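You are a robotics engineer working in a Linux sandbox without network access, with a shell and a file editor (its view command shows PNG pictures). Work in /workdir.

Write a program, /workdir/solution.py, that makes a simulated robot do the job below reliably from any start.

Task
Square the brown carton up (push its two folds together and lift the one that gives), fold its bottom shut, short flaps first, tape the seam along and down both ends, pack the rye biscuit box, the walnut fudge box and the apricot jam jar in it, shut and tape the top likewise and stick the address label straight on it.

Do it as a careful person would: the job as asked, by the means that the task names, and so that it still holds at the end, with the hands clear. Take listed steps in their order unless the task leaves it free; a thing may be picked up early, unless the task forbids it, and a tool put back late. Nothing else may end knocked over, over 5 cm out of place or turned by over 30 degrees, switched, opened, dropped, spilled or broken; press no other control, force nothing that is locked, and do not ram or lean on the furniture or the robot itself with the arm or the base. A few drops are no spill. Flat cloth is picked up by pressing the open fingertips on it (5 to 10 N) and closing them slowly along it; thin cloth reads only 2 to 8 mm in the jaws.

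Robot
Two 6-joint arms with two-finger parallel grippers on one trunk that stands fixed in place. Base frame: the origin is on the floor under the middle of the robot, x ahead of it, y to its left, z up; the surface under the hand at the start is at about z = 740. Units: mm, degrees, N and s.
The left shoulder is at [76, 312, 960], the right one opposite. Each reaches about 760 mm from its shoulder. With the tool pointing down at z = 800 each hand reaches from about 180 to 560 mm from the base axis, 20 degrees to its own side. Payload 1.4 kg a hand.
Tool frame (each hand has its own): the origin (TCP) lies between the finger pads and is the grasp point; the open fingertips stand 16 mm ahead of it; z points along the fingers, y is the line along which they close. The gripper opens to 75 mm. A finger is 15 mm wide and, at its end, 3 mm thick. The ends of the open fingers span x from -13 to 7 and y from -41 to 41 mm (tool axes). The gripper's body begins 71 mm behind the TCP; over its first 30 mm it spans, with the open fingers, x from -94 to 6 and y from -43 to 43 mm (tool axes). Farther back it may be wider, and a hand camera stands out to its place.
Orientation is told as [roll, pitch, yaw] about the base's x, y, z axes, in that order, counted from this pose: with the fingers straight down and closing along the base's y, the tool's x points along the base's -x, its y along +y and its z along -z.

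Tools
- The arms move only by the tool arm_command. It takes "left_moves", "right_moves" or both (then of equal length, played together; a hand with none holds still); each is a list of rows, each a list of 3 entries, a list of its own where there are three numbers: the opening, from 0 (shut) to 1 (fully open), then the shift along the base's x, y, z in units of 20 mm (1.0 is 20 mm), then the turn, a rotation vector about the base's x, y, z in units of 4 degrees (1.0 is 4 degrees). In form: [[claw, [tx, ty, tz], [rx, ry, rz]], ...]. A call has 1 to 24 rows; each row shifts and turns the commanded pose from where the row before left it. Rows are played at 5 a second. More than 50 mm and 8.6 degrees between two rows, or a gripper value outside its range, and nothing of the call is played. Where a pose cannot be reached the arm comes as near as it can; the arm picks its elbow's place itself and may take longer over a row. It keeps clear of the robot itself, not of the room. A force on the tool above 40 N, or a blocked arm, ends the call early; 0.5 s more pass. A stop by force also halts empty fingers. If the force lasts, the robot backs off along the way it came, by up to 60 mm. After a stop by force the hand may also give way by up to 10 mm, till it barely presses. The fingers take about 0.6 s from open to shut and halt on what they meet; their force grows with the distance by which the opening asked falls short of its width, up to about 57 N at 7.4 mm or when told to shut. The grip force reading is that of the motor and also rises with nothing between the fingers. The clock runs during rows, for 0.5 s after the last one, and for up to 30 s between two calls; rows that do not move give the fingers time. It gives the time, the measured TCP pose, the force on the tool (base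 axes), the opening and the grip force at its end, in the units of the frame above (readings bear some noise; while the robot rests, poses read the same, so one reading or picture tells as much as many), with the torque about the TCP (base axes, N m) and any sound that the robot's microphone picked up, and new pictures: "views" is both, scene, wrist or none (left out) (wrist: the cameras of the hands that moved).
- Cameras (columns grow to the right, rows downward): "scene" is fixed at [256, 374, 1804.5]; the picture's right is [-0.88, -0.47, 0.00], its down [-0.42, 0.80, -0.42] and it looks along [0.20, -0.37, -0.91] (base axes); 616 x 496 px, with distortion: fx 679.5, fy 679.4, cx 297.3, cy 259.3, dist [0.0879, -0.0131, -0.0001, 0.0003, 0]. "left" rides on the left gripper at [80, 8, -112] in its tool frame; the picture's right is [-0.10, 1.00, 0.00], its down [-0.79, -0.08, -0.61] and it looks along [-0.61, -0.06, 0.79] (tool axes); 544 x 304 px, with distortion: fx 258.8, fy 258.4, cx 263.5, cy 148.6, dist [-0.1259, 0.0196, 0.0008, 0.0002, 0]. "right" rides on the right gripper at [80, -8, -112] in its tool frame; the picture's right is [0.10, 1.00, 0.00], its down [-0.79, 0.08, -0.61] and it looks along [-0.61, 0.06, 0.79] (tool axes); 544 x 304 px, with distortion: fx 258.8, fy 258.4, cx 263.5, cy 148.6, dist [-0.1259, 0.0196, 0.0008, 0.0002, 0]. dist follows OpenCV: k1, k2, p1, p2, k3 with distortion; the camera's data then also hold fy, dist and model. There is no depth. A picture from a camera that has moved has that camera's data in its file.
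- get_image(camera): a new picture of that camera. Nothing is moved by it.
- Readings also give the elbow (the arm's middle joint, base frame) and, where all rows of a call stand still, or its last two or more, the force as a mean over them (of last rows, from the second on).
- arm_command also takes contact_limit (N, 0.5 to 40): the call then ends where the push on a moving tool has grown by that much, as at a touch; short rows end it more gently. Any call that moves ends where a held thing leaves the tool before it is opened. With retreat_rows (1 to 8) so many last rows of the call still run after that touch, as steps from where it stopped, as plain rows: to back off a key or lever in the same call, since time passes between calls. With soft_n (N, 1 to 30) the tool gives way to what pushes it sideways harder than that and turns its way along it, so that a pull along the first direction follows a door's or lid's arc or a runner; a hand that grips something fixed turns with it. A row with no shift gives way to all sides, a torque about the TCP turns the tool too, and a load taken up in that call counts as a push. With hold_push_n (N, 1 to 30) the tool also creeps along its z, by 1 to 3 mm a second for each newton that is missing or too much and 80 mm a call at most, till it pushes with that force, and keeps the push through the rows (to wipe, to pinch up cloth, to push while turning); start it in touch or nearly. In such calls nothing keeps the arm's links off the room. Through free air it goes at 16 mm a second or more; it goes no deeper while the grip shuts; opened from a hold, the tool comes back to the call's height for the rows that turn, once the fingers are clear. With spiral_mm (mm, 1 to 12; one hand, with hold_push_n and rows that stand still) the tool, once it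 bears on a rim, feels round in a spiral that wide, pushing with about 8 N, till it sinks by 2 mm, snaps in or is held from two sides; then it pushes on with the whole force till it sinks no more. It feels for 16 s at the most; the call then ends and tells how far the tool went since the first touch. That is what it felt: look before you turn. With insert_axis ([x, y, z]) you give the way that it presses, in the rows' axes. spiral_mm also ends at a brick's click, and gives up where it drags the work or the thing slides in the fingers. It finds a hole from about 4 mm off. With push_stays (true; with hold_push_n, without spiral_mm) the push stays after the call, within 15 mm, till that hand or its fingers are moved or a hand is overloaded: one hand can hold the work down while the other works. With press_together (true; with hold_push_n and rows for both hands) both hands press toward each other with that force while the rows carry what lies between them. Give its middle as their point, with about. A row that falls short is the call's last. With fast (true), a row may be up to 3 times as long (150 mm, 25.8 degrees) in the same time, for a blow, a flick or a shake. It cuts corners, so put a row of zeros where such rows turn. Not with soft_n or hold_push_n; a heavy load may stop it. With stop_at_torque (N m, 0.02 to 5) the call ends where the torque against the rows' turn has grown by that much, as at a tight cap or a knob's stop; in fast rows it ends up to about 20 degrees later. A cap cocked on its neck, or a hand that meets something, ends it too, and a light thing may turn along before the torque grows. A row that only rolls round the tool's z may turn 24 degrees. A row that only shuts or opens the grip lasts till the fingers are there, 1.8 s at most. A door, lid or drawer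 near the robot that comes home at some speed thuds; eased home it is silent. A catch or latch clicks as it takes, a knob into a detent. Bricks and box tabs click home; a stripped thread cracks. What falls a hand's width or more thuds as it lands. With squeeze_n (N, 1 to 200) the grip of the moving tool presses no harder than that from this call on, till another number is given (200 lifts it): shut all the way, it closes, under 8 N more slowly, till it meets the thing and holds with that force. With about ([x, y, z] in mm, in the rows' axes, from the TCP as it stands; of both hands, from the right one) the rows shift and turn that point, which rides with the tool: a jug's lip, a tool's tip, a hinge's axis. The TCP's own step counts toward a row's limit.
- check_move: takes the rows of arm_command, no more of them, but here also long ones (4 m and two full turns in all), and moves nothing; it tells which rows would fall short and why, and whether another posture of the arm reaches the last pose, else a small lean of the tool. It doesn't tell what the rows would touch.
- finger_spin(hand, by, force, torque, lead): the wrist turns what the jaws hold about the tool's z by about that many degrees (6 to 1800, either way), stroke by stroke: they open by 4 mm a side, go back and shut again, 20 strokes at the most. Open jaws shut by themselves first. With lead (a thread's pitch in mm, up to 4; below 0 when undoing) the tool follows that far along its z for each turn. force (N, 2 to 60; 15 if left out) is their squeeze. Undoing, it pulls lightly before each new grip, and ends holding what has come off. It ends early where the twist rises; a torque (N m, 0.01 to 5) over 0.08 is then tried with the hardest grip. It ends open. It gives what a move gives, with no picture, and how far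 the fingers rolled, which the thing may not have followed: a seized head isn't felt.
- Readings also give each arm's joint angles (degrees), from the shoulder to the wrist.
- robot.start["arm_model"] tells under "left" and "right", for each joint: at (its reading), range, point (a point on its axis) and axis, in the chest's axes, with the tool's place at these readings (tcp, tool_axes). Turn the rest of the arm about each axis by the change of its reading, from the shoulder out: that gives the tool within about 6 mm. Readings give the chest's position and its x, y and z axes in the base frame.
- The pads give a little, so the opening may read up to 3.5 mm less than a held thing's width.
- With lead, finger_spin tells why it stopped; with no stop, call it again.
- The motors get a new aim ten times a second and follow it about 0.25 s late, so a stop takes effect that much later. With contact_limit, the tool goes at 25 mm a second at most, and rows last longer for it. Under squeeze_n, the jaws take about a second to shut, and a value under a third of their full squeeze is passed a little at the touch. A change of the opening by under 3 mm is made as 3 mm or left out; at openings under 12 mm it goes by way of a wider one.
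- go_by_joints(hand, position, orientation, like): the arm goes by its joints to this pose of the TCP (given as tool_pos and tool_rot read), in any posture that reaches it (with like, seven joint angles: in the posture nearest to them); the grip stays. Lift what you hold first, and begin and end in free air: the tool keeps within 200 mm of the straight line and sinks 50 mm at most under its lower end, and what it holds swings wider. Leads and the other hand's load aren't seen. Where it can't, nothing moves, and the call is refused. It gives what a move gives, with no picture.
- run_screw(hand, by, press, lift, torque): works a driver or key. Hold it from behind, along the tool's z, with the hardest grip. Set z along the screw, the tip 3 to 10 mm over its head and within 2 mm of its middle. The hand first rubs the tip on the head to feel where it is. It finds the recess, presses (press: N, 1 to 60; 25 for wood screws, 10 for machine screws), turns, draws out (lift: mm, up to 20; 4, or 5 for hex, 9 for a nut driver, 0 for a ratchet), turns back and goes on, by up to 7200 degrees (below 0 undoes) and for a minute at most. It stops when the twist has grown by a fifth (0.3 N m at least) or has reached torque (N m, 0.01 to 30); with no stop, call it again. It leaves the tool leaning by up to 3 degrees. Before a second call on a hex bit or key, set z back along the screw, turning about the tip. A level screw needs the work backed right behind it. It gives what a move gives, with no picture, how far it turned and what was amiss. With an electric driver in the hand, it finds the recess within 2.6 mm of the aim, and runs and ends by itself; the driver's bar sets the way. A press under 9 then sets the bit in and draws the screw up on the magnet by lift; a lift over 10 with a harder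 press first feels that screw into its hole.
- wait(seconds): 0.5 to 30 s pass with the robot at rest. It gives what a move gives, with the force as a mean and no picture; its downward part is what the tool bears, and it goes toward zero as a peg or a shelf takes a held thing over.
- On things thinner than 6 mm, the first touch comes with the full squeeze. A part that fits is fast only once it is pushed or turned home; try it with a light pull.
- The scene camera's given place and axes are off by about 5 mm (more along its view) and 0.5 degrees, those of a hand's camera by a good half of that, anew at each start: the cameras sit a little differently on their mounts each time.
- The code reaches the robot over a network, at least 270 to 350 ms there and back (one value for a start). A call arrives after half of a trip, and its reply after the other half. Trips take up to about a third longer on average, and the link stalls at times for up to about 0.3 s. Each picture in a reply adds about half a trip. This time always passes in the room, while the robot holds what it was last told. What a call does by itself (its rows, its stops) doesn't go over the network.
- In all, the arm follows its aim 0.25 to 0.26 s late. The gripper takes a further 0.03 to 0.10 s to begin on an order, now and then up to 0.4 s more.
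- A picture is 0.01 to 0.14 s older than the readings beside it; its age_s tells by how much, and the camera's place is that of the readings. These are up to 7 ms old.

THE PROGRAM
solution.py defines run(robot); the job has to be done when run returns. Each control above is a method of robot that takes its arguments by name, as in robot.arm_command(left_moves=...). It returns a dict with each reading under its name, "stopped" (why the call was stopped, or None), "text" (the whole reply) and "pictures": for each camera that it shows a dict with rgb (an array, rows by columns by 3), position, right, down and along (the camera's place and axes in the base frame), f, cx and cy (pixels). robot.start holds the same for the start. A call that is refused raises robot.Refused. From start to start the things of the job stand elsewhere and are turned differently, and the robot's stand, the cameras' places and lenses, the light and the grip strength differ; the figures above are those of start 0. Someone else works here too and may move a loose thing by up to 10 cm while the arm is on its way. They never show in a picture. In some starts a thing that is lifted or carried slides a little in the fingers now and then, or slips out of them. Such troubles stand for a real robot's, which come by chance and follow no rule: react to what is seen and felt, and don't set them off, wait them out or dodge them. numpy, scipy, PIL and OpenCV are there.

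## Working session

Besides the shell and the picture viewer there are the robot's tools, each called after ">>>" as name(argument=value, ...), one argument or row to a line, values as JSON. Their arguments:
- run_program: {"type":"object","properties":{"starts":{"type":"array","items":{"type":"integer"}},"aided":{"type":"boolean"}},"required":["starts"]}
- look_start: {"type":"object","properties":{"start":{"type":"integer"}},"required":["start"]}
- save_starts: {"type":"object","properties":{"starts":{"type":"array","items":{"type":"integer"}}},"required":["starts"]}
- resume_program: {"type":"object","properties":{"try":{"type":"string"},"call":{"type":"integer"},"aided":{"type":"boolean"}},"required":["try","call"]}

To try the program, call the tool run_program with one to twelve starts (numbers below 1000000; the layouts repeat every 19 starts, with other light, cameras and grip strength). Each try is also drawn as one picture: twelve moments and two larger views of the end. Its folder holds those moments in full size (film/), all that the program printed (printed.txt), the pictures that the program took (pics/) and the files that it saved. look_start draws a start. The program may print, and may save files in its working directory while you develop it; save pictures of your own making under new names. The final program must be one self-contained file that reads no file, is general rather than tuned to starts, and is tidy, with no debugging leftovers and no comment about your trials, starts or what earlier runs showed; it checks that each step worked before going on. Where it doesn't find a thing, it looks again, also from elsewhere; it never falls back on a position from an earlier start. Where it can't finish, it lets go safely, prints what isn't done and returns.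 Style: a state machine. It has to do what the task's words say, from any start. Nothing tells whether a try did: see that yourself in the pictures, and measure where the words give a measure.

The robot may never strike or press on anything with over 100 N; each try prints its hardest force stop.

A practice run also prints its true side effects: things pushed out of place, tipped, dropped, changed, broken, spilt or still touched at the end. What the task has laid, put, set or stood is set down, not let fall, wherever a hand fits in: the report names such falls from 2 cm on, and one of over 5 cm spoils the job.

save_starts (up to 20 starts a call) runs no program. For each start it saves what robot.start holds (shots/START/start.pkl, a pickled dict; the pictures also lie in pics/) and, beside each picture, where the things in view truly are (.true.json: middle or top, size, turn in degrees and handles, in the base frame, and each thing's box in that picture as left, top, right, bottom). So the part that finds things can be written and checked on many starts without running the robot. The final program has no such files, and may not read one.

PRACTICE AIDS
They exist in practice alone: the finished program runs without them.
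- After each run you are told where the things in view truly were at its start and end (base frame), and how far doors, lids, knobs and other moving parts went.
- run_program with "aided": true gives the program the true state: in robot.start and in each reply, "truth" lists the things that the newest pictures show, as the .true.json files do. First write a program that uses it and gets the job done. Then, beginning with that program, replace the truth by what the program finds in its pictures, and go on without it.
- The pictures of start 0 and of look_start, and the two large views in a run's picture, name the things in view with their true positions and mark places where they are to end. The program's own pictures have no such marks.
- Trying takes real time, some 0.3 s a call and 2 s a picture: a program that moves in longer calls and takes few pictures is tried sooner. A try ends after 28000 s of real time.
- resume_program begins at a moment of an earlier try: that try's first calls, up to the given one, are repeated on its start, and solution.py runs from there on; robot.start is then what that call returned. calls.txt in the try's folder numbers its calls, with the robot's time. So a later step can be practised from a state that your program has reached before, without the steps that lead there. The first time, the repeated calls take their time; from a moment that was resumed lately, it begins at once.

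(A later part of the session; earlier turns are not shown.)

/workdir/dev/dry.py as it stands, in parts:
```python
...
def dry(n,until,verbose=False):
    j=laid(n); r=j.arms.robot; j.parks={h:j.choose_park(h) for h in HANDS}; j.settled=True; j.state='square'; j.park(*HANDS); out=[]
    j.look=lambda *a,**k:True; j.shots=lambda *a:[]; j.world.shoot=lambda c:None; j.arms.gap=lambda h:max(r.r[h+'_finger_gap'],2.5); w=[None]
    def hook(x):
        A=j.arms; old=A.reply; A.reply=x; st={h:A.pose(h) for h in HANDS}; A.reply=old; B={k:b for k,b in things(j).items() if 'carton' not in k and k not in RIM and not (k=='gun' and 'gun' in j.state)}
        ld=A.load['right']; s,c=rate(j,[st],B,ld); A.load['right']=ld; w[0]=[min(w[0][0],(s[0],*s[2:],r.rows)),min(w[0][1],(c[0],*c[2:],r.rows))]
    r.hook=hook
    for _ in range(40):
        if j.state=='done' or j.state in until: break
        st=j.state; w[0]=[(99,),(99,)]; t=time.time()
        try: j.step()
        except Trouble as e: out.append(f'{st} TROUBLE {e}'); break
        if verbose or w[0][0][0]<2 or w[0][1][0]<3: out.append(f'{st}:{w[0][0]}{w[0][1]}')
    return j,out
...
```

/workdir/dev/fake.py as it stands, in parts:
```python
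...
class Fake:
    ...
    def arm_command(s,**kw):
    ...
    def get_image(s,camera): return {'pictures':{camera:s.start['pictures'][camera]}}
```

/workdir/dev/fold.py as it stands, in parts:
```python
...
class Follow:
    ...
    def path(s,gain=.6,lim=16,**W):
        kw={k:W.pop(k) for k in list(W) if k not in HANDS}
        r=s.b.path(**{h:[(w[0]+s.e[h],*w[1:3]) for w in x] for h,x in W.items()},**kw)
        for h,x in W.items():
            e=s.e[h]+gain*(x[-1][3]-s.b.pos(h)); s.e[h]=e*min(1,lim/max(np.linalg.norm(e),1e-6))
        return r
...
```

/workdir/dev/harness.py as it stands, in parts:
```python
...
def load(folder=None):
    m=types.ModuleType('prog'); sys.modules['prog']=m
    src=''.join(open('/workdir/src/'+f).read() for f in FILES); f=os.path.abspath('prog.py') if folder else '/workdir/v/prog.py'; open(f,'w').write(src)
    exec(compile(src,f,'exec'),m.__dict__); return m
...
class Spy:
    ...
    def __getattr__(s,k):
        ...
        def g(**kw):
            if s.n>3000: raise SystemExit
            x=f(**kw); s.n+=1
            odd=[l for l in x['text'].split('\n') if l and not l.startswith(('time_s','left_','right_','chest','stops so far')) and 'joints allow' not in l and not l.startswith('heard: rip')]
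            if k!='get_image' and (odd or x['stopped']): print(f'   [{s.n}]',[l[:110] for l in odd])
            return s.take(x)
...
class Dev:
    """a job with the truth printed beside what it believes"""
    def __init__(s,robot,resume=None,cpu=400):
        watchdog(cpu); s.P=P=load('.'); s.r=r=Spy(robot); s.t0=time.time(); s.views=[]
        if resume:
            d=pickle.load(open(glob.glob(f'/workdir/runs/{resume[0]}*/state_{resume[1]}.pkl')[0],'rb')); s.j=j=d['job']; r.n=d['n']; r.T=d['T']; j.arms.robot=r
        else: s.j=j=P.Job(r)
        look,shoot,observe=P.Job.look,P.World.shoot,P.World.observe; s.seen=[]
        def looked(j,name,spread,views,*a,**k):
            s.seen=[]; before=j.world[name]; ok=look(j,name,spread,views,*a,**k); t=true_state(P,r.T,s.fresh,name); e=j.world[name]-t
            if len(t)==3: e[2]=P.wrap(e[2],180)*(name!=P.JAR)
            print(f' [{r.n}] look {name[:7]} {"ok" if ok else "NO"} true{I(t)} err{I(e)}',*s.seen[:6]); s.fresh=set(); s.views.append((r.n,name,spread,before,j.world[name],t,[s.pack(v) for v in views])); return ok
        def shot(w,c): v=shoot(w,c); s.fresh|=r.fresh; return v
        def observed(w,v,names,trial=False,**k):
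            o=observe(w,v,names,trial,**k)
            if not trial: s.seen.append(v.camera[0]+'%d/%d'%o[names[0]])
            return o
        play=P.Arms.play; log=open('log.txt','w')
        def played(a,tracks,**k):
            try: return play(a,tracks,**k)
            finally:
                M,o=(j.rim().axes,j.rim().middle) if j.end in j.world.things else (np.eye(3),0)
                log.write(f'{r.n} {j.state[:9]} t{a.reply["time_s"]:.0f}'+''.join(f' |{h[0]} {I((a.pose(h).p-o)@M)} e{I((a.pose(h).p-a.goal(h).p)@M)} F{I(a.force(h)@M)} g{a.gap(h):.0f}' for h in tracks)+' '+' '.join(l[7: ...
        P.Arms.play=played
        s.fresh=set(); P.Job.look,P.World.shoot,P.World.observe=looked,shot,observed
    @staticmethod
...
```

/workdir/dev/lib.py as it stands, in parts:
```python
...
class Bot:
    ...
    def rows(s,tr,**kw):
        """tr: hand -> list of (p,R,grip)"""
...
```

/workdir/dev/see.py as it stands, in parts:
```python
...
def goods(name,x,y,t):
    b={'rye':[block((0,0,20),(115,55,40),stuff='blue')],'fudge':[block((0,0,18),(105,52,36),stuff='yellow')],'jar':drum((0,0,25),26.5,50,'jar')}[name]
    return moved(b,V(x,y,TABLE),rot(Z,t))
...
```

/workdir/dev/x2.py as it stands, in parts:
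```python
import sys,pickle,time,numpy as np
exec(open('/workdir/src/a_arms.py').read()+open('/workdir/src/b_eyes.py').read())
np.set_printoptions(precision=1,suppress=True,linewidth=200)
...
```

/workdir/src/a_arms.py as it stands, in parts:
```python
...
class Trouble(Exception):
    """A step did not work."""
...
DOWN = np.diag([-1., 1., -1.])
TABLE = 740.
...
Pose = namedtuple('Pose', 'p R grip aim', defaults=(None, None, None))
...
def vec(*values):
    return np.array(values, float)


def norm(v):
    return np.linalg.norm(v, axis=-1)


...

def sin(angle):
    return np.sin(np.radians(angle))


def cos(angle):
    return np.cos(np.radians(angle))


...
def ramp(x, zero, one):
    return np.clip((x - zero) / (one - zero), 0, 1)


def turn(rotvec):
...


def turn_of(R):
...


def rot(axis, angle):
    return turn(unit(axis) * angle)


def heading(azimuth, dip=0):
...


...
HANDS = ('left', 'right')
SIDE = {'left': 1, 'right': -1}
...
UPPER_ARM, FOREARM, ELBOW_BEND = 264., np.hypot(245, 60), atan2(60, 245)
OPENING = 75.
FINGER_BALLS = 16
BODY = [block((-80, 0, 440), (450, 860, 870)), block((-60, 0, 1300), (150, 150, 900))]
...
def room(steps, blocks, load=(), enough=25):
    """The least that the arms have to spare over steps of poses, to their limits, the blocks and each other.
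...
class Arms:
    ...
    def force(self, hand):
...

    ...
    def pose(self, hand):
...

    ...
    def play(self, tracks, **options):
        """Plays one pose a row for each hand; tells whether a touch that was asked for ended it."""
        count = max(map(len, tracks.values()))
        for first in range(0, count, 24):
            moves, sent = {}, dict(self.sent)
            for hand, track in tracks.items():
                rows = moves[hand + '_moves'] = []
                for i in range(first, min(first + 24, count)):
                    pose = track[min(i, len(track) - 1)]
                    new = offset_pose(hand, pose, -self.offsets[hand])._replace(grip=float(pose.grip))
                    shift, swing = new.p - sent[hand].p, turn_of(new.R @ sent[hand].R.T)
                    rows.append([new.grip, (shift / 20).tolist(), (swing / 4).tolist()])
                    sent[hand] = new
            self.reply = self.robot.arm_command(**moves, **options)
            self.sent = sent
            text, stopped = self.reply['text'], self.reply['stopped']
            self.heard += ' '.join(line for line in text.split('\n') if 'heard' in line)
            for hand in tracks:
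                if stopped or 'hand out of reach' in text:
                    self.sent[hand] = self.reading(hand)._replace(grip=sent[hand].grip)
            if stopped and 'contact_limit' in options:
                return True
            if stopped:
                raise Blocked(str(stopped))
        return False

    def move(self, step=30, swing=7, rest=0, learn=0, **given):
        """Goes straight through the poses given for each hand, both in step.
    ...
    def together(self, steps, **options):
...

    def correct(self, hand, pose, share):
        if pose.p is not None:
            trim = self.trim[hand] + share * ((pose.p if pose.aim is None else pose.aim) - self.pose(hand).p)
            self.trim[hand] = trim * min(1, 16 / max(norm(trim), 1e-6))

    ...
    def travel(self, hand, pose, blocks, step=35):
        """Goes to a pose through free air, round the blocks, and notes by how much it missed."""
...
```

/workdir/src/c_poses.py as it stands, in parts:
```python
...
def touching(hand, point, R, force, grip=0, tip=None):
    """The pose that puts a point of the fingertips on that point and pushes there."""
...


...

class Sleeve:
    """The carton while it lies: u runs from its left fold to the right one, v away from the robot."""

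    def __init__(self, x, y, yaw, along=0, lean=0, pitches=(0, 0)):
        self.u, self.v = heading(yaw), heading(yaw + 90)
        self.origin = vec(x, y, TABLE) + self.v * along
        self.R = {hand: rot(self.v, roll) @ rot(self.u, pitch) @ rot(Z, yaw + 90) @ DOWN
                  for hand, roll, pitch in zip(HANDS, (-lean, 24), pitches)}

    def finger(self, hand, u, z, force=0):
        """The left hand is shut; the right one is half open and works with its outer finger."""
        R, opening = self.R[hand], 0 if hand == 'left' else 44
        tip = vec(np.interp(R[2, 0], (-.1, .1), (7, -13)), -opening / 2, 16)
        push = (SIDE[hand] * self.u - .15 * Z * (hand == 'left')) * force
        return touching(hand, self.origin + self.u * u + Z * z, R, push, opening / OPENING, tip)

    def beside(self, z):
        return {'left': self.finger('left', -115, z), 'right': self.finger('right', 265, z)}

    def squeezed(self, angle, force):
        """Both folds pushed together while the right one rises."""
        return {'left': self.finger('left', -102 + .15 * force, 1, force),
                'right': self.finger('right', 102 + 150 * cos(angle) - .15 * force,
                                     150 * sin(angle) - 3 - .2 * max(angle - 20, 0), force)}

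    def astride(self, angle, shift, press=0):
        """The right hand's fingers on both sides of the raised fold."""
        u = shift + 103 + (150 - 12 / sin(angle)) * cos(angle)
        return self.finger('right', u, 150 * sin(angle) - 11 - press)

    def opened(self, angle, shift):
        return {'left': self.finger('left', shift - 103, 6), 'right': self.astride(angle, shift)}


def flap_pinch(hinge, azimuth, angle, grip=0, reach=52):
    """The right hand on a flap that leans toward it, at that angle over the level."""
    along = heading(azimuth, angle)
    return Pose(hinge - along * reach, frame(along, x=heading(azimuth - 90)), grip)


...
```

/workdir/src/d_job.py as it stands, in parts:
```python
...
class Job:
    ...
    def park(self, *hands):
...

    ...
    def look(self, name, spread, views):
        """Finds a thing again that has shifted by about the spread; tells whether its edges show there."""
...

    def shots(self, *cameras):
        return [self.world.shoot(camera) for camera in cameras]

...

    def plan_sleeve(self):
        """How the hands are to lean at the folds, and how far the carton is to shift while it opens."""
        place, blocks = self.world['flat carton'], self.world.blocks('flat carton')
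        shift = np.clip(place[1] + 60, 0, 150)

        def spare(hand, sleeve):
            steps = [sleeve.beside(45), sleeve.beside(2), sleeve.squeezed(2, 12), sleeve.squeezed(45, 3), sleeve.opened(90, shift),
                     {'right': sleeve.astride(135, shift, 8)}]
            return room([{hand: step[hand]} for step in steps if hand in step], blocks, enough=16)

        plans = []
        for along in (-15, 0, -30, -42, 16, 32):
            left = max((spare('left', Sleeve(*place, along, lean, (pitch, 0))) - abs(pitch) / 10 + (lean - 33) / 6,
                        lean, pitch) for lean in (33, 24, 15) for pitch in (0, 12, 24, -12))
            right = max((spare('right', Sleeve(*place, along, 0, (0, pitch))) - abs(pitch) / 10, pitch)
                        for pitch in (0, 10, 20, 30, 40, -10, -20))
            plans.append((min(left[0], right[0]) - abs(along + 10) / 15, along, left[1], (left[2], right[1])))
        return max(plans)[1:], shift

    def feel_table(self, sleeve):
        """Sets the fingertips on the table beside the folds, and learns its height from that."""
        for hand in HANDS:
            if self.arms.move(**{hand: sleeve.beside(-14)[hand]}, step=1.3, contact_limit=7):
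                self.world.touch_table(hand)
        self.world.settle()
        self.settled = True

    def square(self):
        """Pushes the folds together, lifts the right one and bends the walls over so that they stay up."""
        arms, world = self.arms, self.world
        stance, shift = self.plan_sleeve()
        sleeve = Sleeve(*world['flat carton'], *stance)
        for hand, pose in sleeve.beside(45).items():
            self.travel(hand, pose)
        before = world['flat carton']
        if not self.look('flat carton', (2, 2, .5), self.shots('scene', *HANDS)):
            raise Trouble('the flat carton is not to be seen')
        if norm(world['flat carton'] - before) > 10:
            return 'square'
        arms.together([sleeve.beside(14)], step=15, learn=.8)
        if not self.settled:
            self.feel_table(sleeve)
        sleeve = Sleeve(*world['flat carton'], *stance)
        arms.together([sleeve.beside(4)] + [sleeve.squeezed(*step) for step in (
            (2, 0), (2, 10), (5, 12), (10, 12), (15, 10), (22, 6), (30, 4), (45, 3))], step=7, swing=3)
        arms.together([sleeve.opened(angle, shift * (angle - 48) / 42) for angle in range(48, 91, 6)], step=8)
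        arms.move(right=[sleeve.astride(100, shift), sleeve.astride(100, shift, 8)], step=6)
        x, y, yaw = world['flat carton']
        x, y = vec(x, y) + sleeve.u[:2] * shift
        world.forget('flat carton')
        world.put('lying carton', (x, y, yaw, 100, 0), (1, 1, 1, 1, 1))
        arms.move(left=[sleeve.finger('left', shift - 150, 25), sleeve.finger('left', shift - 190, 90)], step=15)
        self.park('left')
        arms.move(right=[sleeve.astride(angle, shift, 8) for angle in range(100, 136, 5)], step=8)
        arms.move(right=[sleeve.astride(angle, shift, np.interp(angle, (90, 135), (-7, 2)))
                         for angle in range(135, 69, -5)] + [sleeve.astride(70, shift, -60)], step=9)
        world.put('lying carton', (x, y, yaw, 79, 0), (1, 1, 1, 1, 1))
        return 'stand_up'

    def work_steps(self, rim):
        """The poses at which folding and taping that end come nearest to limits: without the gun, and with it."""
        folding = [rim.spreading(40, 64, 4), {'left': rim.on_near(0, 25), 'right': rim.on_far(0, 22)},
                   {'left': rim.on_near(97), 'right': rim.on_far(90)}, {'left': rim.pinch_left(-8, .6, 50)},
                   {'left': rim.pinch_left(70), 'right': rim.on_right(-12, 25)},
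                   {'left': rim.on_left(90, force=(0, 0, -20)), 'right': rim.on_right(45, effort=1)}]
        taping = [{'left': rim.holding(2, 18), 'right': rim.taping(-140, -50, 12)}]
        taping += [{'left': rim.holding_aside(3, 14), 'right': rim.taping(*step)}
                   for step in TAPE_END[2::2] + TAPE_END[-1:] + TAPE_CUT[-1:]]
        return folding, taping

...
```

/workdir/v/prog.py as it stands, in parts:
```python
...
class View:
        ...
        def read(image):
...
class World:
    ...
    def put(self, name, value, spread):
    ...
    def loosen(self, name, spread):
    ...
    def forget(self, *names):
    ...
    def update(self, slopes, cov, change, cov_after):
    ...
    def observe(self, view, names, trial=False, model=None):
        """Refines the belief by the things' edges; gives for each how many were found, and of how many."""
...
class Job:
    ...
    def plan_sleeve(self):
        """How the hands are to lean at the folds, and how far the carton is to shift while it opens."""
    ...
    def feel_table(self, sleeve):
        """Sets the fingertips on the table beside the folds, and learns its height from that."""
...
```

```bash
cd /workdir; cat > /workdir/dev/sq.py <<'E'
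from harness import *
def go(robot,variants,resume=('090_start17',37)):
    D=Dev(robot,resume); j=D.j; P=D.P; A=j.arms; W=j.world; globals().update({k:getattr(P,k) for k in 'X Y Z vec cos sin touching rot DOWN Sleeve HANDS Blocked'.split()})
    st,shift=j.plan_sleeve(); st=(0,st[1],(0,-10)); s=Sleeve(*W['flat carton'],*st)
    for h,p in s.beside(45).items(): j.travel(h,p)
    A.together([s.beside(14)],step=15,learn=.8); j.feel_table(s)
    def truth(): D.r.get_image(camera='scene'); c=D.r.T['brown carton']; return vec(*c['centre'][:2],c['yaw'])
    off=W['flat carton']-truth(); home=W['flat carton']
    for lean,zl,roll,zr,steps in variants:
        t=truth()+off; u=P.heading(t[2]); back=(home-t)[:2]@u[:2]; s=Sleeve(*t,*st); R=rot(s.v,roll-24)@s.R['right']; L=rot(s.v,st[1]-lean)@s.R['left']
        TL,TR=vec(-3,-3,16),vec(-3,3,16)
        def sq(z,f,out=0,up=0,by=0):
            u=np.sqrt(350**2-z**2)-100
            return {'left':touching('left',s.origin+s.u*(-100+.15*f-out+by)+Z*(zl+up),L,s.u*f,0,TL),'right':touching('right',s.origin+s.u*(u-.15*f+out+by)+Z*(z+zr+up),R,-s.u*f,0,TR)}
        def zs(): return [(A.pose(h).p+A.pose(h).R@T-s.origin)[2] for h,T in zip(HANDS,(TL,TR))]
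        o=f'{lean},{zl} {roll},{zr}:'
        try:
            A.together([sq(0,0,12,20)],step=15); A.together([sq(0,0,10,1)],step=7,learn=1); A.together([sq(0,0,3,0,0),sq(0,0,0,0,back),sq(0,2,0,0,back)],step=3); o+=' z%.1f,%.1f'%tuple(zs())
            for z,f in steps:
                A.together([sq(z,f,0,0,back)],step=7,swing=3); D.r.get_image(camera='scene'); T=D.r.T; w=T['left wall']['now']
                o+=f" |w{w:.1f} F{-A.force('left')@s.u:.0f},{A.force('right')@s.u:.0f}"
                if w>3 or A.force('right')@s.u<f/3: break
            o+=' z%.1f,%.1f'%tuple(zs())
        except Blocked: o+=' BLOCKED'
        print(o)
        A.together([sq(6,2,0,2,back),sq(6,0,15,4,back),sq(0,0,15,30,back)],step=10)
E
cat > /workdir/solution.py <<'E'
import sys; sys.path.insert(0,'/workdir/dev')
from sq import *
def run(robot):
    S=((5,12),(14,18),(14,25),(14,32))
    go(robot,[(33,3.5,30,9,S),(33,3.5,30,7,S),(25,2.5,30,10.5,S),(25,5,30,9,S),(15,2,15,3,S),(5,2,5,3,S)])
E
```

```text
(no output)
```

>>> resume_program(
  try="090_start17",
  call=37,
  aided=true,
)

```text
start 17: the program crashed; ended at 141 s after 18 calls; force stops 0; side effects: none; picture: runs/098_start17/film.png
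truly, at the start (base frame, mm): rye biscuit box middle [431.0, 424.0, 760.0], turned -55.0 degrees; brown carton inside top [365.0, 142.0, 818.0], turned -121.0 degrees; walnut fudge box middle [281.0, 378.0, 758.0], turned 2.0 degrees; apricot jam jar middle [532.0, 348.0, 765.0], turned -98.0 degrees; address label middle [481.0, -161.0, 815.0], turned -89.0 degrees; red tape gun middle [418.0, -348.0, 769.0], turned -13.0 degrees; brown carton left bottom flap middle [343.0, 184.0, 748.0], turned to 0.0 degrees (shut 90.0, open 0.0); brown carton front bottom flap middle [327.0, 165.0, 742.0], turned to 0.0 degrees (shut 90.0, open 0.0); brown carton left wall middle [418.0, 139.0, 748.0], turned to 2.0 degrees (shut 90.0, open 0.0); label feeder middle [512.0, -160.0, 777.0], turned -89.0 degrees; brown carton back bottom flap middle [250.0, 36.0, 751.0], turned to 0.0 degrees (shut 90.0, open 0.0); brown carton right top flap middle [390.0, -77.0, 744.0], turned to -0.0 degrees (shut 90.0, open 0.0); brown carton right bottom flap middle [240.0, 12.0, 744.0], turned to -0.0 degrees (shut 90.0, open 0.0); brown carton left top flap middle [493.0, 95.0, 748.0], turned to 0.0 degrees (shut 90.0, open 0.0); brown carton back wall middle [328.0, -11.0, 751.0], turned to 178.0 degrees (shut 90.0, open 0.0); brown carton back top flap middle [407.0, -58.0, 751.0], turned to 0.0 degrees (shut 90.0, open 0.0)
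truly, at the end (base frame, mm): brown carton middle [389.0, 97.0, 742.0], turned -118.0 degrees; rye biscuit box middle [431.0, 424.0, 760.0], turned -55.0 degrees; brown carton inside top [348.0, 119.0, 818.0], turned -118.0 degrees; walnut fudge box middle [281.0, 378.0, 758.0], turned 2.0 degrees; apricot jam jar middle [532.0, 348.0, 765.0], turned -98.0 degrees; address label middle [481.0, -161.0, 815.0], turned -89.0 degrees; brown carton left wall middle [401.0, 119.0, 748.0], turned to 2.0 degrees (shut 90.0, open 0.0); brown carton right wall middle [306.0, -57.0, 744.0], turned to 2.0 degrees (shut 90.0, open 0.0); brown carton left bottom flap middle [324.0, 161.0, 748.0], turned to 0.0 degrees (shut 90.0, open 0.0); brown carton back wall middle [318.0, -35.0, 751.0], turned to 178.0 degrees (shut 90.0, open 0.0); brown carton left top flap middle [478.0, 78.0, 748.0], turned to 0.0 degrees (shut 90.0, open 0.0); brown carton right bottom flap middle [229.0, -16.0, 744.0], turned to 0.0 degrees (shut 90.0, open 0.0); brown carton front bottom flap middle [309.0, 140.0, 742.0], turned to 0.0 degrees (shut 90.0, open 0.0); brown carton front top flap middle [470.0, 54.0, 742.0], turned to 0.0 degrees (shut 90.0, open 0.0); brown carton back top flap middle [399.0, -78.0, 751.0], turned to 0.0 degrees (shut 90.0, open 0.0); brown carton back bottom flap middle [238.0, 8.0, 751.0], turned to 0.0 degrees (shut 90.0, open 0.0)
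truly, parts that move: brown carton left bottom flap turns from 90 (shut) to 0 (open) degrees: 0 at the start, 0 to 0 on the way, 0 at the end; brown carton front bottom flap turns from 90 (shut) to 0 (open) degrees: 0 at the start, 0 to 0 on the way, 0 at the end; brown carton left wall turns from 90 (shut) to 0 (open) degrees: 2 at the start, 2 to 2 on the way, 2 at the end; brown carton back bottom flap turns from 90 (shut) to 0 (open) degrees: 0 at the start, 0 to 0 on the way, 0 at the end; brown carton right top flap turns from 90 (shut) to 0 (open) degrees: -0 at the start, -0 to -0 on the way, 0 at the end; brown carton right bottom flap turns from 90 (shut) to 0 (open) degrees: -0 at the start, -0 to -0 on the way, 0 at the end; brown carton left top flap turns from 90 (shut) to 0 (open) degrees: 0 at the start, 0 to 0 on the way, 0 at the end; brown carton back wall turns from 90 (shut) to 0 (open) degrees: 178 at the start, 178 to 178 on the way, 178 at the end
ked; the commanded pose now l']
   [42] ['stopped in row 14 (right hand): the force on the tool changed by as much as was asked; the commanded pose now ']
   [46] ["right hand out of reach, approached as far as the arm can: row 3 (row 3: the arm would meet the robot's body; "]
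33,3.5 30,9: z3.4,16.7 |w2.0 F-2,0 z16.9,37.2
   [53] ["right hand out of reach, approached as far as the arm can: row 3 (row 3: the arm would meet the robot's body; "]
   [54] ["right hand out of reach, approached as far as the arm can: row 1 (row 1: the arm would meet the robot's body; "]
Traceback (most recent call last):
  File "solution.py", line 5, in run
    go(robot,[(33,3.5,30,9,S),(33,3.5,30,7,S),(25,2.5,30,10.5,S),(25,5,30,9,S),(15,2,15,3,S),(5,2,5,3,S)])
    ~~^^^^^^^^^^^^^^^^^^^^^^^^^^^^^^^^^^^^^^^^^^^^^^^^^^^^^^^^^^^^^^^^^^^^^^^^^^^^^^^^^^^^^^^^^^^^^^^^^^^^
  File "/workdir/dev/sq.py", line 18, in go
    A.together([sq(0,0,12,20)],step=15); A.together([sq(0,0,10,1)],step=7,learn=1); A.together([sq(0,0,3,0,0),sq(0,0,0,0,back),sq(0,2,0,0,back)],step=3); o+=' z%.1f,%.1f'%tuple(zs())
                                                                                    ~~~~~~~~~~^^^^^^^^^^^^^^^^^^^^^^^^^^^^^^^^^^^^^^^^^^^^^^^^^^^^^^^^^^
  File "/workdir/runs/098_start17/prog.py", line 357, in together
    return self.move(**{hand: [step[hand] for step in steps] for hand in steps[0]}, **options)
           ~~~~~~~~~^^^^^^^^^^^^^^^^^^^^^^^^^^^^^^^^^^^^^^^^^^^^^^^^^^^^^^^^^^^^^^^^^^^^^^^^^^
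  File "/workdir/runs/098_start17/prog.py", line 350, in move
    touched = self.play({hand: track + track[-1:] * rest for hand, track in tracks.items()}, **given)
  File "/workdir/dev/harness.py", line 65, in played
    try: return play(a,tracks,**k)
                ~~~~^^^^^^^^^^^^^^
  File "/workdir/runs/098_start17/prog.py", line 314, in play
    self.reply = self.robot.arm_command(**moves, **options)
                 ~~~~~~~~~~~~~~~~~~~~~~^^^^^^^^^^^^^^^^^^^^
  File "/workdir/dev/harness.py", line 22, in g
    x=f(**kw); s.n+=1
Refused: row 1 steps farther than a row can; nothing moved
```

```bash
cd /workdir; python - <<'E'
s=open('src/a_arms.py').read()
old=s[s.index("                    shift, swing = new.p - sent"):s.index("            self.reply = self.robot.arm_command(")]
new='''                    shift, swing = at_most(new.p - sent[hand].p, 49), at_most(turn_of(new.R @ sent[hand].R.T), 8.5)
                    rows.append([new.grip, (shift / 20).tolist(), (swing / 4).tolist()])
                    sent[hand] = Pose(sent[hand].p + shift, turn(swing) @ sent[hand].R, new.grip)
'''
s=s.replace(old,new)
s=s.replace('''def sin(angle):''','''def at_most(v, length):
    return v * min(1, length / max(norm(v), 1e-9))


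def sin(angle):''')
s=s.replace('''            trim = self.trim[hand] + share * ((pose.p if pose.aim is None else pose.aim) - self.pose(hand).p)
            self.trim[hand] = trim * min(1, 16 / max(norm(trim), 1e-6))''','''            miss = (pose.p if pose.aim is None else pose.aim) - self.pose(hand).p
            self.trim[hand] = at_most(self.trim[hand] + share * miss, 16)''')
open('src/a_arms.py','w').write(s)
s=open('dev/sq.py').read()
s=s.replace("    st,shift=j.plan_sleeve(); st=(0,st[1],(0,-10));","    if j.state=='survey': D.run(until=('square',))\n    st,shift=j.plan_sleeve(); print(st);")
open('dev/sq.py','w').write(s)
E
python - <<'E'
import pickle
D=pickle.load(open('/workdir/dev/lay.pkl','rb'))
for n in range(19): print(n,*[f"{k[:4]}{tuple(int(x) for x in v[:3])}" for k,v in D[n].items()])
E
cat > /workdir/solution.py <<'E'
import sys; sys.path.insert(0,'/workdir/dev')
from sq import *
def run(robot):
    S=((5,12),(14,18),(14,25),(14,32))
    go(robot,[(33,3.5,30,9,S),(33,3.5,30,7,S),(25,2.5,30,10.5,S),(25,5,30,9,S),(15,2,15,3,S),(5,2,5,3,S)],None)
E
```

```text
0 flat(464, -26, -94) gun(463, -523, 8) feed(621, -355, -83) rye (474, 175, -97) waln(352, 171, -72) apri(603, 167, -63) leaf(736, -52, -96)
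1 flat(340, 103, -119) gun(320, -387, -2) feed(419, -216, -92) rye (361, 370, 61) waln(221, 379, -113) apri(464, 309, -80) leaf(557, 90, -90)
2 flat(382, 147, -86) gun(436, -305, 0) feed(565, -170, -90) rye (450, 390, -90) waln(356, 426, 100) apri(545, 380, -90) leaf(656, 100, -90)
3 flat(370, 34, -107) gun(379, -414, 8) feed(495, -244, -79) rye (405, 309, -98) waln(267, 320, -115) apri(531, 243, -63) leaf(628, 12, -93)
4 flat(410, 197, -85) gun(397, -347, 11) feed(471, -148, -90) rye (388, 397, 87) waln(269, 373, 120) apri(472, 416, -69) leaf(595, 41, -95)
5 flat(350, 81, -110) feed(469, -257, -82) rye (416, 293, -73) waln(315, 315, -76) apri(513, 317, -59) leaf(564, 49, -91) gun(437, -441, -1)
6 flat(398, 174, -99) gun(428, -324, 13) feed(547, -137, -96) rye (452, 360, 74) waln(319, 391, 123) apri(542, 354, -88) leaf(600, 164, -87)
7 flat(359, 25, -90) gun(386, -455, 0) feed(515, -320, -90) rye (400, 240, -90) waln(305, 212, -80) apri(495, 230, -90) leaf(609, -70, -90)
8 flat(323, 127, -85) feed(459, -219, -90) rye (366, 346, 100) waln(228, 386, -2) apri(466, 367, -105) leaf(543, 38, -90) gun(413, -376, 0)
9 flat(470, 184, -83) gun(462, -320, 9) feed(556, -129, -99) rye (463, 439, -89) waln(321, 403, 153) apri(556, 412, -73) leaf(684, 168, -96)
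10 flat(456, 53, -81) gun(459, -447, 2) feed(616, -241, -77) rye (533, 267, 78) waln(399, 279, 48) apri(632, 267, -95) leaf(708, 32, -90)
11 flat(400, 132, -108) gun(386, -355, 0) feed(515, -220, -90) rye (400, 340, -90) waln(268, 397, -117) apri(495, 330, -90) leaf(609, 30, -90)
12 flat(476, 146, -64) feed(577, -191, -116) rye (523, 358, -103) waln(379, 365, -123) apri(616, 320, -95) leaf(732, 64, -75) gun(478, -383, 0)
13 flat(388, 47, -117) gun(375, -438, -9) feed(521, -252, -92) rye (400, 317, -94) waln(278, 333, 22) apri(496, 276, -70) leaf(588, 47, -90)
14 flat(344, 83, -83) feed(431, -244, -87) rye (333, 250, -179) waln(223, 294, -80) apri(456, 313, -113) leaf(573, 0, -94) gun(331, -429, 0)
15 flat(487, 68, -120) gun(539, -379, 2) feed(564, -204, -93) rye (504, 308, -102) waln(378, 300, 173) apri(596, 356, -113) leaf(707, 34, -72)
16 flat(361, 63, -112) feed(478, -192, -97) rye (380, 315, -87) waln(277, 370, 43) apri(477, 349, -60) leaf(632, 116, -99) gun(449, -404, 10)
17 flat(405, 118, -121) gun(418, -348, -13) feed(512, -160, -89) rye (431, 424, -55) waln(281, 378, 2) apri(532, 348, -98) leaf(627, 143, -86)
18 flat(353, 165, -87) feed(478, -141, -92) rye (407, 386, -98) waln(280, 408, -69) apri(518, 412, -79) leaf(577, 84, -95) gun(479, -350, -15)
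```

>>> run_program(
  starts=[10],
  aided=true,
)

```text
start 10: the program ran to its end; ended at 203 s after 106 calls; force stops 1, the hardest at 40 N; side effects: none; picture: runs/099_start10/film.png
truly, at the start (base frame, mm): brown carton middle [456.0, 53.0, 742.0], turned -81.0 degrees; rye biscuit box middle [533.0, 267.0, 760.0], turned 78.0 degrees; brown carton inside top [410.0, 46.0, 818.0], turned -81.0 degrees; walnut fudge box middle [399.0, 279.0, 758.0], turned 48.0 degrees; apricot jam jar middle [632.0, 267.0, 765.0], turned -95.0 degrees; address label middle [586.0, -248.0, 815.0], turned -77.0 degrees; brown carton back bottom flap middle [389.0, -109.0, 751.0], turned to 0.0 degrees (shut 90.0, open 0.0); brown carton front bottom flap middle [366.0, 39.0, 742.0], turned to 0.0 degrees (shut 90.0, open 0.0); brown carton back wall middle [479.0, -95.0, 751.0], turned to 178.0 degrees (shut 90.0, open 0.0); brown carton left bottom flap middle [366.0, 65.0, 748.0], turned to 0.0 degrees (shut 90.0, open 0.0); brown carton left wall middle [452.0, 78.0, 748.0], turned to 2.0 degrees (shut 90.0, open 0.0); brown carton back top flap middle [570.0, -81.0, 751.0], turned to 0.0 degrees (shut 90.0, open 0.0); brown carton front top flap middle [546.0, 68.0, 742.0], turned to 0.0 degrees (shut 90.0, open 0.0); brown carton left top flap middle [539.0, 92.0, 748.0], turned to 0.0 degrees (shut 90.0, open 0.0); label feeder middle [616.0, -241.0, 777.0], turned -77.0 degrees; red tape gun middle [459.0, -447.0, 769.0], turned 2.0 degrees
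truly, at the end (base frame, mm): brown carton middle [459.0, 55.0, 742.0], turned -79.0 degrees; rye biscuit box middle [533.0, 267.0, 760.0], turned 78.0 degrees; brown carton inside top [413.0, 46.0, 818.0], turned -79.0 degrees; walnut fudge box middle [399.0, 279.0, 758.0], turned 48.0 degrees; apricot jam jar middle [632.0, 267.0, 765.0], turned -95.0 degrees; address label middle [586.0, -248.0, 815.0], turned -77.0 degrees; brown carton right bottom flap middle [408.0, -134.0, 745.0], turned to 0.4 degrees (shut 90.0, open 0.0); brown carton left bottom flap middle [368.0, 63.0, 748.0], turned to 0.0 degrees (shut 90.0, open 0.0); brown carton left wall middle [454.0, 80.0, 748.0], turned to 2.0 degrees (shut 90.0, open 0.0); brown carton right wall middle [494.0, -117.0, 744.0], turned to 2.0 degrees (shut 90.0, open 0.0); brown carton back bottom flap middle [399.0, -110.0, 751.0], turned to -0.0 degrees (shut 90.0, open 0.0); brown carton front bottom flap middle [370.0, 37.0, 742.0], turned to 0.1 degrees (shut 90.0, open 0.0); brown carton back wall middle [489.0, -92.0, 751.0], turned to 178.0 degrees (shut 90.0, open 0.0); label feeder middle [616.0, -241.0, 777.0], turned -77.0 degrees; brown carton left top flap middle [540.0, 97.0, 748.0], turned to -0.0 degrees (shut 90.0, open 0.0); brown carton back top flap middle [578.0, -74.0, 751.0], turned to 0.0 degrees (shut 90.0, open 0.0)
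truly, parts that move: brown carton back bottom flap turns from 90 (shut) to 0 (open) degrees: 0 at the start, 0 to 0 on the way, -0 at the end; brown carton front bottom flap turns from 90 (shut) to 0 (open) degrees: 0 at the start, 0 to 0.1 on the way, 0.1 at the end; brown carton back wall turns from 90 (shut) to 0 (open) degrees: 178 at the start, 171 to 178 on the way, 178 at the end; brown carton left bottom flap turns from 90 (shut) to 0 (open) degrees: 0 at the start, 0 to 0 on the way, 0 at the end; brown carton left wall turns from 90 (shut) to 0 (open) degrees: 2 at the start, 2 to 9.1 on the way, 2 at the end; brown carton back top flap turns from 90 (shut) to 0 (open) degrees: 0 at the start, 0 to 0 on the way, 0 at the end; brown carton front top flap turns from 90 (shut) to 0 (open) degrees: 0 at the start, 0 to 0.4 on the way, 0.3 at the end; brown carton left top flap turns from 90 (shut) to 0 (open) degrees: 0 at the start, 0 to 0 on the way, -0 at the end
 survey fl(9,7) fe(9,6) gu(9,8) ry(8,5) wa(10,5) ap(7,5)
== 35 square bot (43s)
(-42, 24, (0, 30))
   [39] ['stopped in row 10 (left hand): the force on the tool changed by as much as was asked; the commanded pose now l']
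   [40] ['stopped in row 13 (right hand): the force on the tool changed by as much as was asked; the commanded pose now ']
33,3.5 30,9: z4.6,8.9 |w2.0 F10,9 |w2.5 F18,17 |w8.1 F23,23 z8.2,25.0
33,3.5 30,7: z6.0,7.2 |w2.0 F10,10 |w2.0 F16,16 |w2.0 F22,24 |w7.8 F29,28 z9.0,24.4
   [70] ['stopped in row 3 (left hand): the force on the tool passed its limit at 40 N (the readings are from after the ']
25,2.5 30,10.5: z2.7,10.4 BLOCKED
25,5 30,9: z6.1,7.8 |w2.0 F9,8 |w2.1 F16,15 |w2.1 F24,23 |w9.1 F29,26 z9.2,27.0
15,2 15,3: z2.6,4.5 |w2.0 F8,11 |w5.4 F17,17 z7.3,16.7
5,2 5,3: z2.4,4.2 |w2.0 F11,9 |w2.0 F16,15 |w2.1 F21,23 |w5.5 F30,30 z5.7,16.2
```

```bash
cd /workdir; python - <<'E'
s=open('src/c_poses.py').read()
a=s.index("class Sleeve:"); b=s.index("def flap_pinch")
s=s[:a]+'''class Sleeve:
    """The carton while it lies: u runs from its left fold to the right one, v away from the robot."""

    def __init__(self, x, y, yaw, along=0, pitches=(0, 0)):
        self.u, self.v = heading(yaw), heading(yaw + 90)
        self.origin = vec(x, y, TABLE) + self.v * along
        self.upright = rot(Z, yaw + 90) @ DOWN
        self.pitch = {hand: rot(self.u, pitch) for hand, pitch in zip(HANDS, pitches)}

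    def finger(self, hand, u, z, force=0, lean=TAPER):
        """A shut hand's lowest edge at that place; leaning by its taper, it meets both layers of a fold."""
        side = SIDE[hand]
        R = self.pitch[hand] @ rot(self.v, -side * lean) @ self.upright
        tip = vec(np.interp(R[2, 0], (-.1, .1), (7, -13)), 3 * side, 16)
        return touching(hand, self.origin + self.u * (u - 6 * side) + Z * z, R, side * force * self.u, 0, tip)

    def beside(self, z):
        return {'left': self.finger('left', -112, z), 'right': self.finger('right', 262, z)}

    def squeezed(self, angle, force, rock=0):
        """Both folds pushed together while the right one rises."""
        lean = np.interp(angle, (40, 90), (TAPER, 28)) + rock
        return {'left': self.finger('left', -101 + .15 * force, 1, force, lean),
                'right': self.finger('right', 101 + 150 * cos(angle) + 3 * sin(angle) - .15 * force,
                                     150 * sin(angle) - 3.5 - angle / 20, force, TAPER + rock)}

    def astride(self, angle, shift, press=0, out=0):
        """The right hand's fingers on both sides of the raised fold."""
        R = rot(self.v, 24) @ self.pitch['right'] @ self.upright
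        u = shift + out + 103 + (150 - 12 / sin(angle)) * cos(angle)
        tip = vec(np.interp(R[2, 0], (-.1, .1), (7, -13)), -22, 16)
        return Pose(self.origin + self.u * u + Z * (150 * sin(angle) - 11 - press) - R @ tip, R, 44 / OPENING)

    def opened(self, angle, shift):
        lean = np.interp(angle, (40, 90), (TAPER, 30))
        return {'left': self.finger('left', shift - 102, 4, 0, lean), 'right': self.astride(angle, shift)}


'''+s[b:]
open('src/c_poses.py','w').write(s)
s=open('src/a_arms.py').read()
s=s.replace("OPENING = 75.\n","OPENING, TAPER = 75., 15.\n")
open('src/a_arms.py','w').write(s)
s=open('src/d_job.py').read()
a=s.index("    def plan_sleeve"); b=s.index("    def feel_table")
s=s[:a]+'''    def stance(self, place, steps):
        """Where along the folds the hands are to work, and how they are to pitch, to have the most room."""
        blocks = self.world.blocks('flat carton', 'lying carton')

        def best_pitch(hand, along):
            return max((room([{hand: step[hand]} for step in steps(Sleeve(*place, along, (pitch, pitch)))
                              if hand in step], blocks, enough=16) - abs(pitch) / 10, pitch)
                       for pitch in (0, 10, 20, 30, 40, -10, -20))

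        plans = []
        for along in (-10, -25, -38, 5, 20, 35):
            spare, pitches = zip(*(best_pitch(hand, along) for hand in HANDS))
            plans.append((min(spare) - abs(along + 5) / 12, along, pitches))
        return max(plans)[1:]

'''+s[b:]
a=s.index("    def square(self)"); b=s.index("    def work_steps")
s=s[:a]+'''    def square(self):
        """Pushes the folds together and lifts the right one, which gives."""
        arms, world = self.arms, self.world
        before = world['flat carton']
        stance = self.stance(before, lambda sleeve: [
            sleeve.beside(45), sleeve.beside(1), sleeve.squeezed(7, 28), sleeve.squeezed(45, 12), sleeve.squeezed(90, 4)])
        sleeve = Sleeve(*before, *stance)
        for hand, pose in sleeve.beside(45).items():
            self.travel(hand, pose)
        if not self.look('flat carton', (2, 2, .5), self.shots('scene', *HANDS)):
            raise Trouble('the flat carton is not to be seen')
        if norm(world['flat carton'] - before) > 10:
            return 'square'
        arms.together([sleeve.beside(12)], step=15, learn=.8)
        if not self.settled:
            self.feel_table(sleeve)
        place = world['flat carton']
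        sleeve = Sleeve(*place, *stance)
        arms.together([sleeve.beside(3)], step=7, learn=1)
        arms.together([sleeve.squeezed(2, 0), sleeve.squeezed(2, 2)], step=3)
        arms.together([sleeve.squeezed(*step) for step in (
            (2, 8), (4, 14), (7, 20), (7, 28), (8, 28, -4), (9, 28, 3), (13, 24), (20, 19), (35, 16), (50, 13), (70, 8),
            (90, 4))], step=7, swing=3)
        arms.together([sleeve.squeezed(angle, 0) for angle in range(90, 29, -10)], step=12)
        arms.move(right=[sleeve.finger('right', 250, 85), sleeve.finger('right', 245, 135)], step=15)
        world.put('lying carton', (*place, 40, 0), (4, 4, 2, 10, 1))
        world.loosen('flat carton', (6, 6, 3))
        views = self.shots('scene', *HANDS)
        if self.shows('lying carton', 'flat carton', views) < self.shows('flat carton', 'lying carton', views):
            world.forget('lying carton')
            raise Trouble('the carton stayed flat')
        world.forget('flat carton')
        self.look('lying carton', (1, 1, 1, 1, 1), views)
        return 'overbend'

    def overbend(self):
        """Bends the walls over beyond upright so that they stay up, first sliding the carton off the goods."""
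        arms, world = self.arms, self.world
        *place, start, _ = world['lying carton']
        shift = np.clip(place[1] + 60, 0, 150)
        sleeve = Sleeve(*place, *self.stance(place, lambda sleeve: [
            sleeve.opened(start, 0), sleeve.opened(90, shift), {'right': sleeve.astride(135, shift, 8)}]))
        arms.move(left=sleeve.finger('left', -110, 6), right=sleeve.astride(start, 0, -30, 12), step=15, learn=.8)
        arms.move(right=sleeve.astride(start, 0, 0, 12), step=8)
        arms.together([sleeve.opened(angle, shift * ramp(angle, start, 90)) for angle in np.linspace(start, 90, 9)], step=8)
        arms.move(right=[sleeve.astride(100, shift), sleeve.astride(100, shift, 8)], step=6)
        place[:2] += sleeve.u[:2] * shift
        world.put('lying carton', (*place, 100, 0), 1)
        arms.move(left=[sleeve.finger('left', shift - 145, 25, 0, 30), sleeve.finger('left', shift - 175, 90, 0, 30)],
                  step=15)
        self.park('left')
        arms.move(right=[sleeve.astride(angle, shift, 8) for angle in range(100, 136, 5)], step=8)
        arms.move(right=[sleeve.astride(angle, shift, np.interp(angle, (90, 135), (-7, 2)))
                         for angle in range(135, 69, -5)] + [sleeve.astride(70, shift, -60)], step=9)
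        world.put('lying carton', (*place, 79, 0), 1)
        return 'stand_up'

'''+s[b:]
s=s.replace("        place[:2] += sleeve.u[:2] * shift\n","        place = place + sleeve.u * shift\n").replace("        *place, start, _ = world['lying carton']\n","        place, start = world['lying carton'][:3], world['lying carton'][3]\n")
s=s.replace('''    def shots(self''','''    def shows(self, name, rival, views):
        """What share of a thing's edges is found in the views, with its rival taken to be absent."""
        things = self.world.things
        self.world.forget(rival)
        found, count = np.sum([self.world.observe(view, [name], trial=True)[name] for view in views], 0)
        self.world.things = things
        return found / max(count, 1)

    def shots(self''')
open('src/d_job.py','w').write(s)
s=open('dev/dry.py').read()
s=s.replace("j.look=lambda","j.shows=lambda a,b,v:1*(a!='flat carton'); j.look=lambda")
open('dev/dry.py','w').write(s)
s=open('dev/harness.py').read()
s=s.replace("        s.fresh=set(); P.Job.look,","""        shows=P.Job.shows
        def showed(j,name,*a): o=shows(j,name,*a); print('  shows',name,round(o,2)); return o
        P.Job.shows=showed
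        s.fresh=set(); P.Job.look,""")
s=s.replace("and not l.startswith('heard: rip')]","and not l.startswith('heard: rip') and 'as much as was asked' not in l]").replace("if k!='get_image' and (odd or x['stopped']):","if k!='get_image' and odd:")
open('dev/harness.py','w').write(s)
E
cd dev; (timeout 500 python dry.py "range(0,19,2)" stand_up > /tmp/a.txt &  timeout 500 python dry.py "range(1,19,2)" stand_up > /tmp/b.txt; wait); cat /tmp/a.txt /tmp/b.txt | sed 's/np.float64//g' | grep -v '[0-9]$'
cat > /workdir/solution.py <<'E'
import sys; sys.path.insert(0,'/workdir/dev')
from harness import *
def run(robot):
    Dev(robot,('099_start10',35)).run(until=('fold_short',))
E
```

```text
4 None 269 square:(16, 'r', 4, 29)(-5, 'r', 'fing', 'feeder', 78) overbend:(16, 'l', 4, 221)(-1, 'l', 'fing', 'rye bi', 163)
10 None 239 overbend:(-6, 'r', 4, 239)(18, 'l', 'fing', 'rye bi', 139)
12 None 262 square:(0, 'r', 3, 56)(-8, 'r', 'fing', 'feeder', 66) overbend:(0, 'r', 3, 260)(18, 'l', 'fing', 'rye bi', 161)
14 None 52 square TROUBLE the right arm finds no free way
1 None 252 square:(16, 'r', 4, 29)(-8, 'r', 'body', 'feeder', 75)
9 None 37 square TROUBLE the right arm finds no free way
15 None 251 overbend:(1, 'l', 4, 186)(27, 'l', 'fing', 'table', 169)
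```

>>> resume_program(
  try="099_start10",
  call=35,
  aided=true,
)

```text
start 10: the program ran to its end; ended at 133 s after 18 calls; force stops 0; side effects: parcel is still touched; picture: runs/100_start10/film.png
truly, at the start (base frame, mm): brown carton middle [456.0, 53.0, 742.0], turned -81.0 degrees; rye biscuit box middle [533.0, 267.0, 760.0], turned 78.0 degrees; brown carton inside top [410.0, 46.0, 818.0], turned -81.0 degrees; walnut fudge box middle [399.0, 279.0, 758.0], turned 48.0 degrees; apricot jam jar middle [632.0, 267.0, 765.0], turned -95.0 degrees; address label middle [586.0, -248.0, 815.0], turned -77.0 degrees; brown carton back bottom flap middle [389.0, -109.0, 751.0], turned to 0.0 degrees (shut 90.0, open 0.0); brown carton front bottom flap middle [366.0, 39.0, 742.0], turned to 0.0 degrees (shut 90.0, open 0.0); brown carton back wall middle [479.0, -95.0, 751.0], turned to 178.0 degrees (shut 90.0, open 0.0); brown carton left bottom flap middle [366.0, 65.0, 748.0], turned to 0.0 degrees (shut 90.0, open 0.0); brown carton left wall middle [452.0, 78.0, 748.0], turned to 2.0 degrees (shut 90.0, open 0.0); brown carton back top flap middle [570.0, -81.0, 751.0], turned to 0.0 degrees (shut 90.0, open 0.0); brown carton front top flap middle [546.0, 68.0, 742.0], turned to 0.0 degrees (shut 90.0, open 0.0); brown carton left top flap middle [539.0, 92.0, 748.0], turned to 0.0 degrees (shut 90.0, open 0.0); label feeder middle [616.0, -241.0, 777.0], turned -77.0 degrees; red tape gun middle [459.0, -447.0, 769.0], turned 2.0 degrees
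truly, at the end (base frame, mm): brown carton middle [452.0, 65.0, 744.0], turned -80.0 degrees; rye biscuit box middle [527.0, 285.0, 760.0], turned 77.0 degrees; brown carton inside top [406.0, 55.0, 821.0], turned -80.0 degrees; walnut fudge box middle [399.0, 279.0, 758.0], turned 48.0 degrees; apricot jam jar middle [632.0, 267.0, 765.0], turned -95.0 degrees; address label middle [586.0, -248.0, 815.0], turned -77.0 degrees; brown carton left wall middle [448.0, 90.0, 751.0], turned to 2.0 degrees (shut 90.0, open 0.0); brown carton left bottom flap middle [362.0, 75.0, 751.0], turned to 0.1 degrees (shut 90.0, open 0.0); brown carton front bottom flap middle [362.0, 50.0, 744.0], turned to -0.1 degrees (shut 90.0, open 0.0); brown carton left top flap middle [534.0, 105.0, 751.0], turned to 0.2 degrees (shut 90.0, open 0.0); brown carton front top flap middle [542.0, 81.0, 744.0], turned to 0.0 degrees (shut 90.0, open 0.0); brown carton right wall middle [482.0, -107.0, 743.0], turned to 2.0 degrees (shut 90.0, open 0.0); brown carton back wall middle [478.0, -83.0, 750.0], turned to 178.0 degrees (shut 90.0, open 0.0); brown carton back bottom flap middle [388.0, -98.0, 749.0], turned to 0.3 degrees (shut 90.0, open 0.0); label feeder middle [616.0, -241.0, 777.0], turned -77.0 degrees; brown carton right top flap middle [568.0, -92.0, 743.0], turned to -0.0 degrees (shut 90.0, open 0.0)
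truly, parts that move: brown carton back bottom flap turns from 90 (shut) to 0 (open) degrees: 0 at the start, 0 to 0.3 on the way, 0.3 at the end; brown carton front bottom flap turns from 90 (shut) to 0 (open) degrees: 0 at the start, -0.1 to 0.1 on the way, -0.1 at the end; brown carton back wall turns from 90 (shut) to 0 (open) degrees: 178 at the start, 178 to 178 on the way, 178 at the end; brown carton left bottom flap turns from 90 (shut) to 0 (open) degrees: 0 at the start, 0 to 0.1 on the way, 0.1 at the end; brown carton left wall turns from 90 (shut) to 0 (open) degrees: 2 at the start, 2 to 2.1 on the way, 2 at the end; brown carton back top flap turns from 90 (shut) to 0 (open) degrees: 0 at the start, 0 to 0 on the way, 0 at the end; brown carton front top flap turns from 90 (shut) to 0 (open) degrees: 0 at the start, 0 to 0.2 on the way, 0 at the end; brown carton left top flap turns from 90 (shut) to 0 (open) degrees: 0 at the start, 0 to 0.2 on the way, 0.2 at the end
 [40] look flat ca ok true(456,53,-81) err(9,7,0) s97/172 l45/101 r92/161
  shows lying carton 0.26
  shows flat carton 0.53
TROUBLE square Trouble('the carton stayed flat') st=j.state; j.step(); s.keep()
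 [53]  true(452,65,-80)
```

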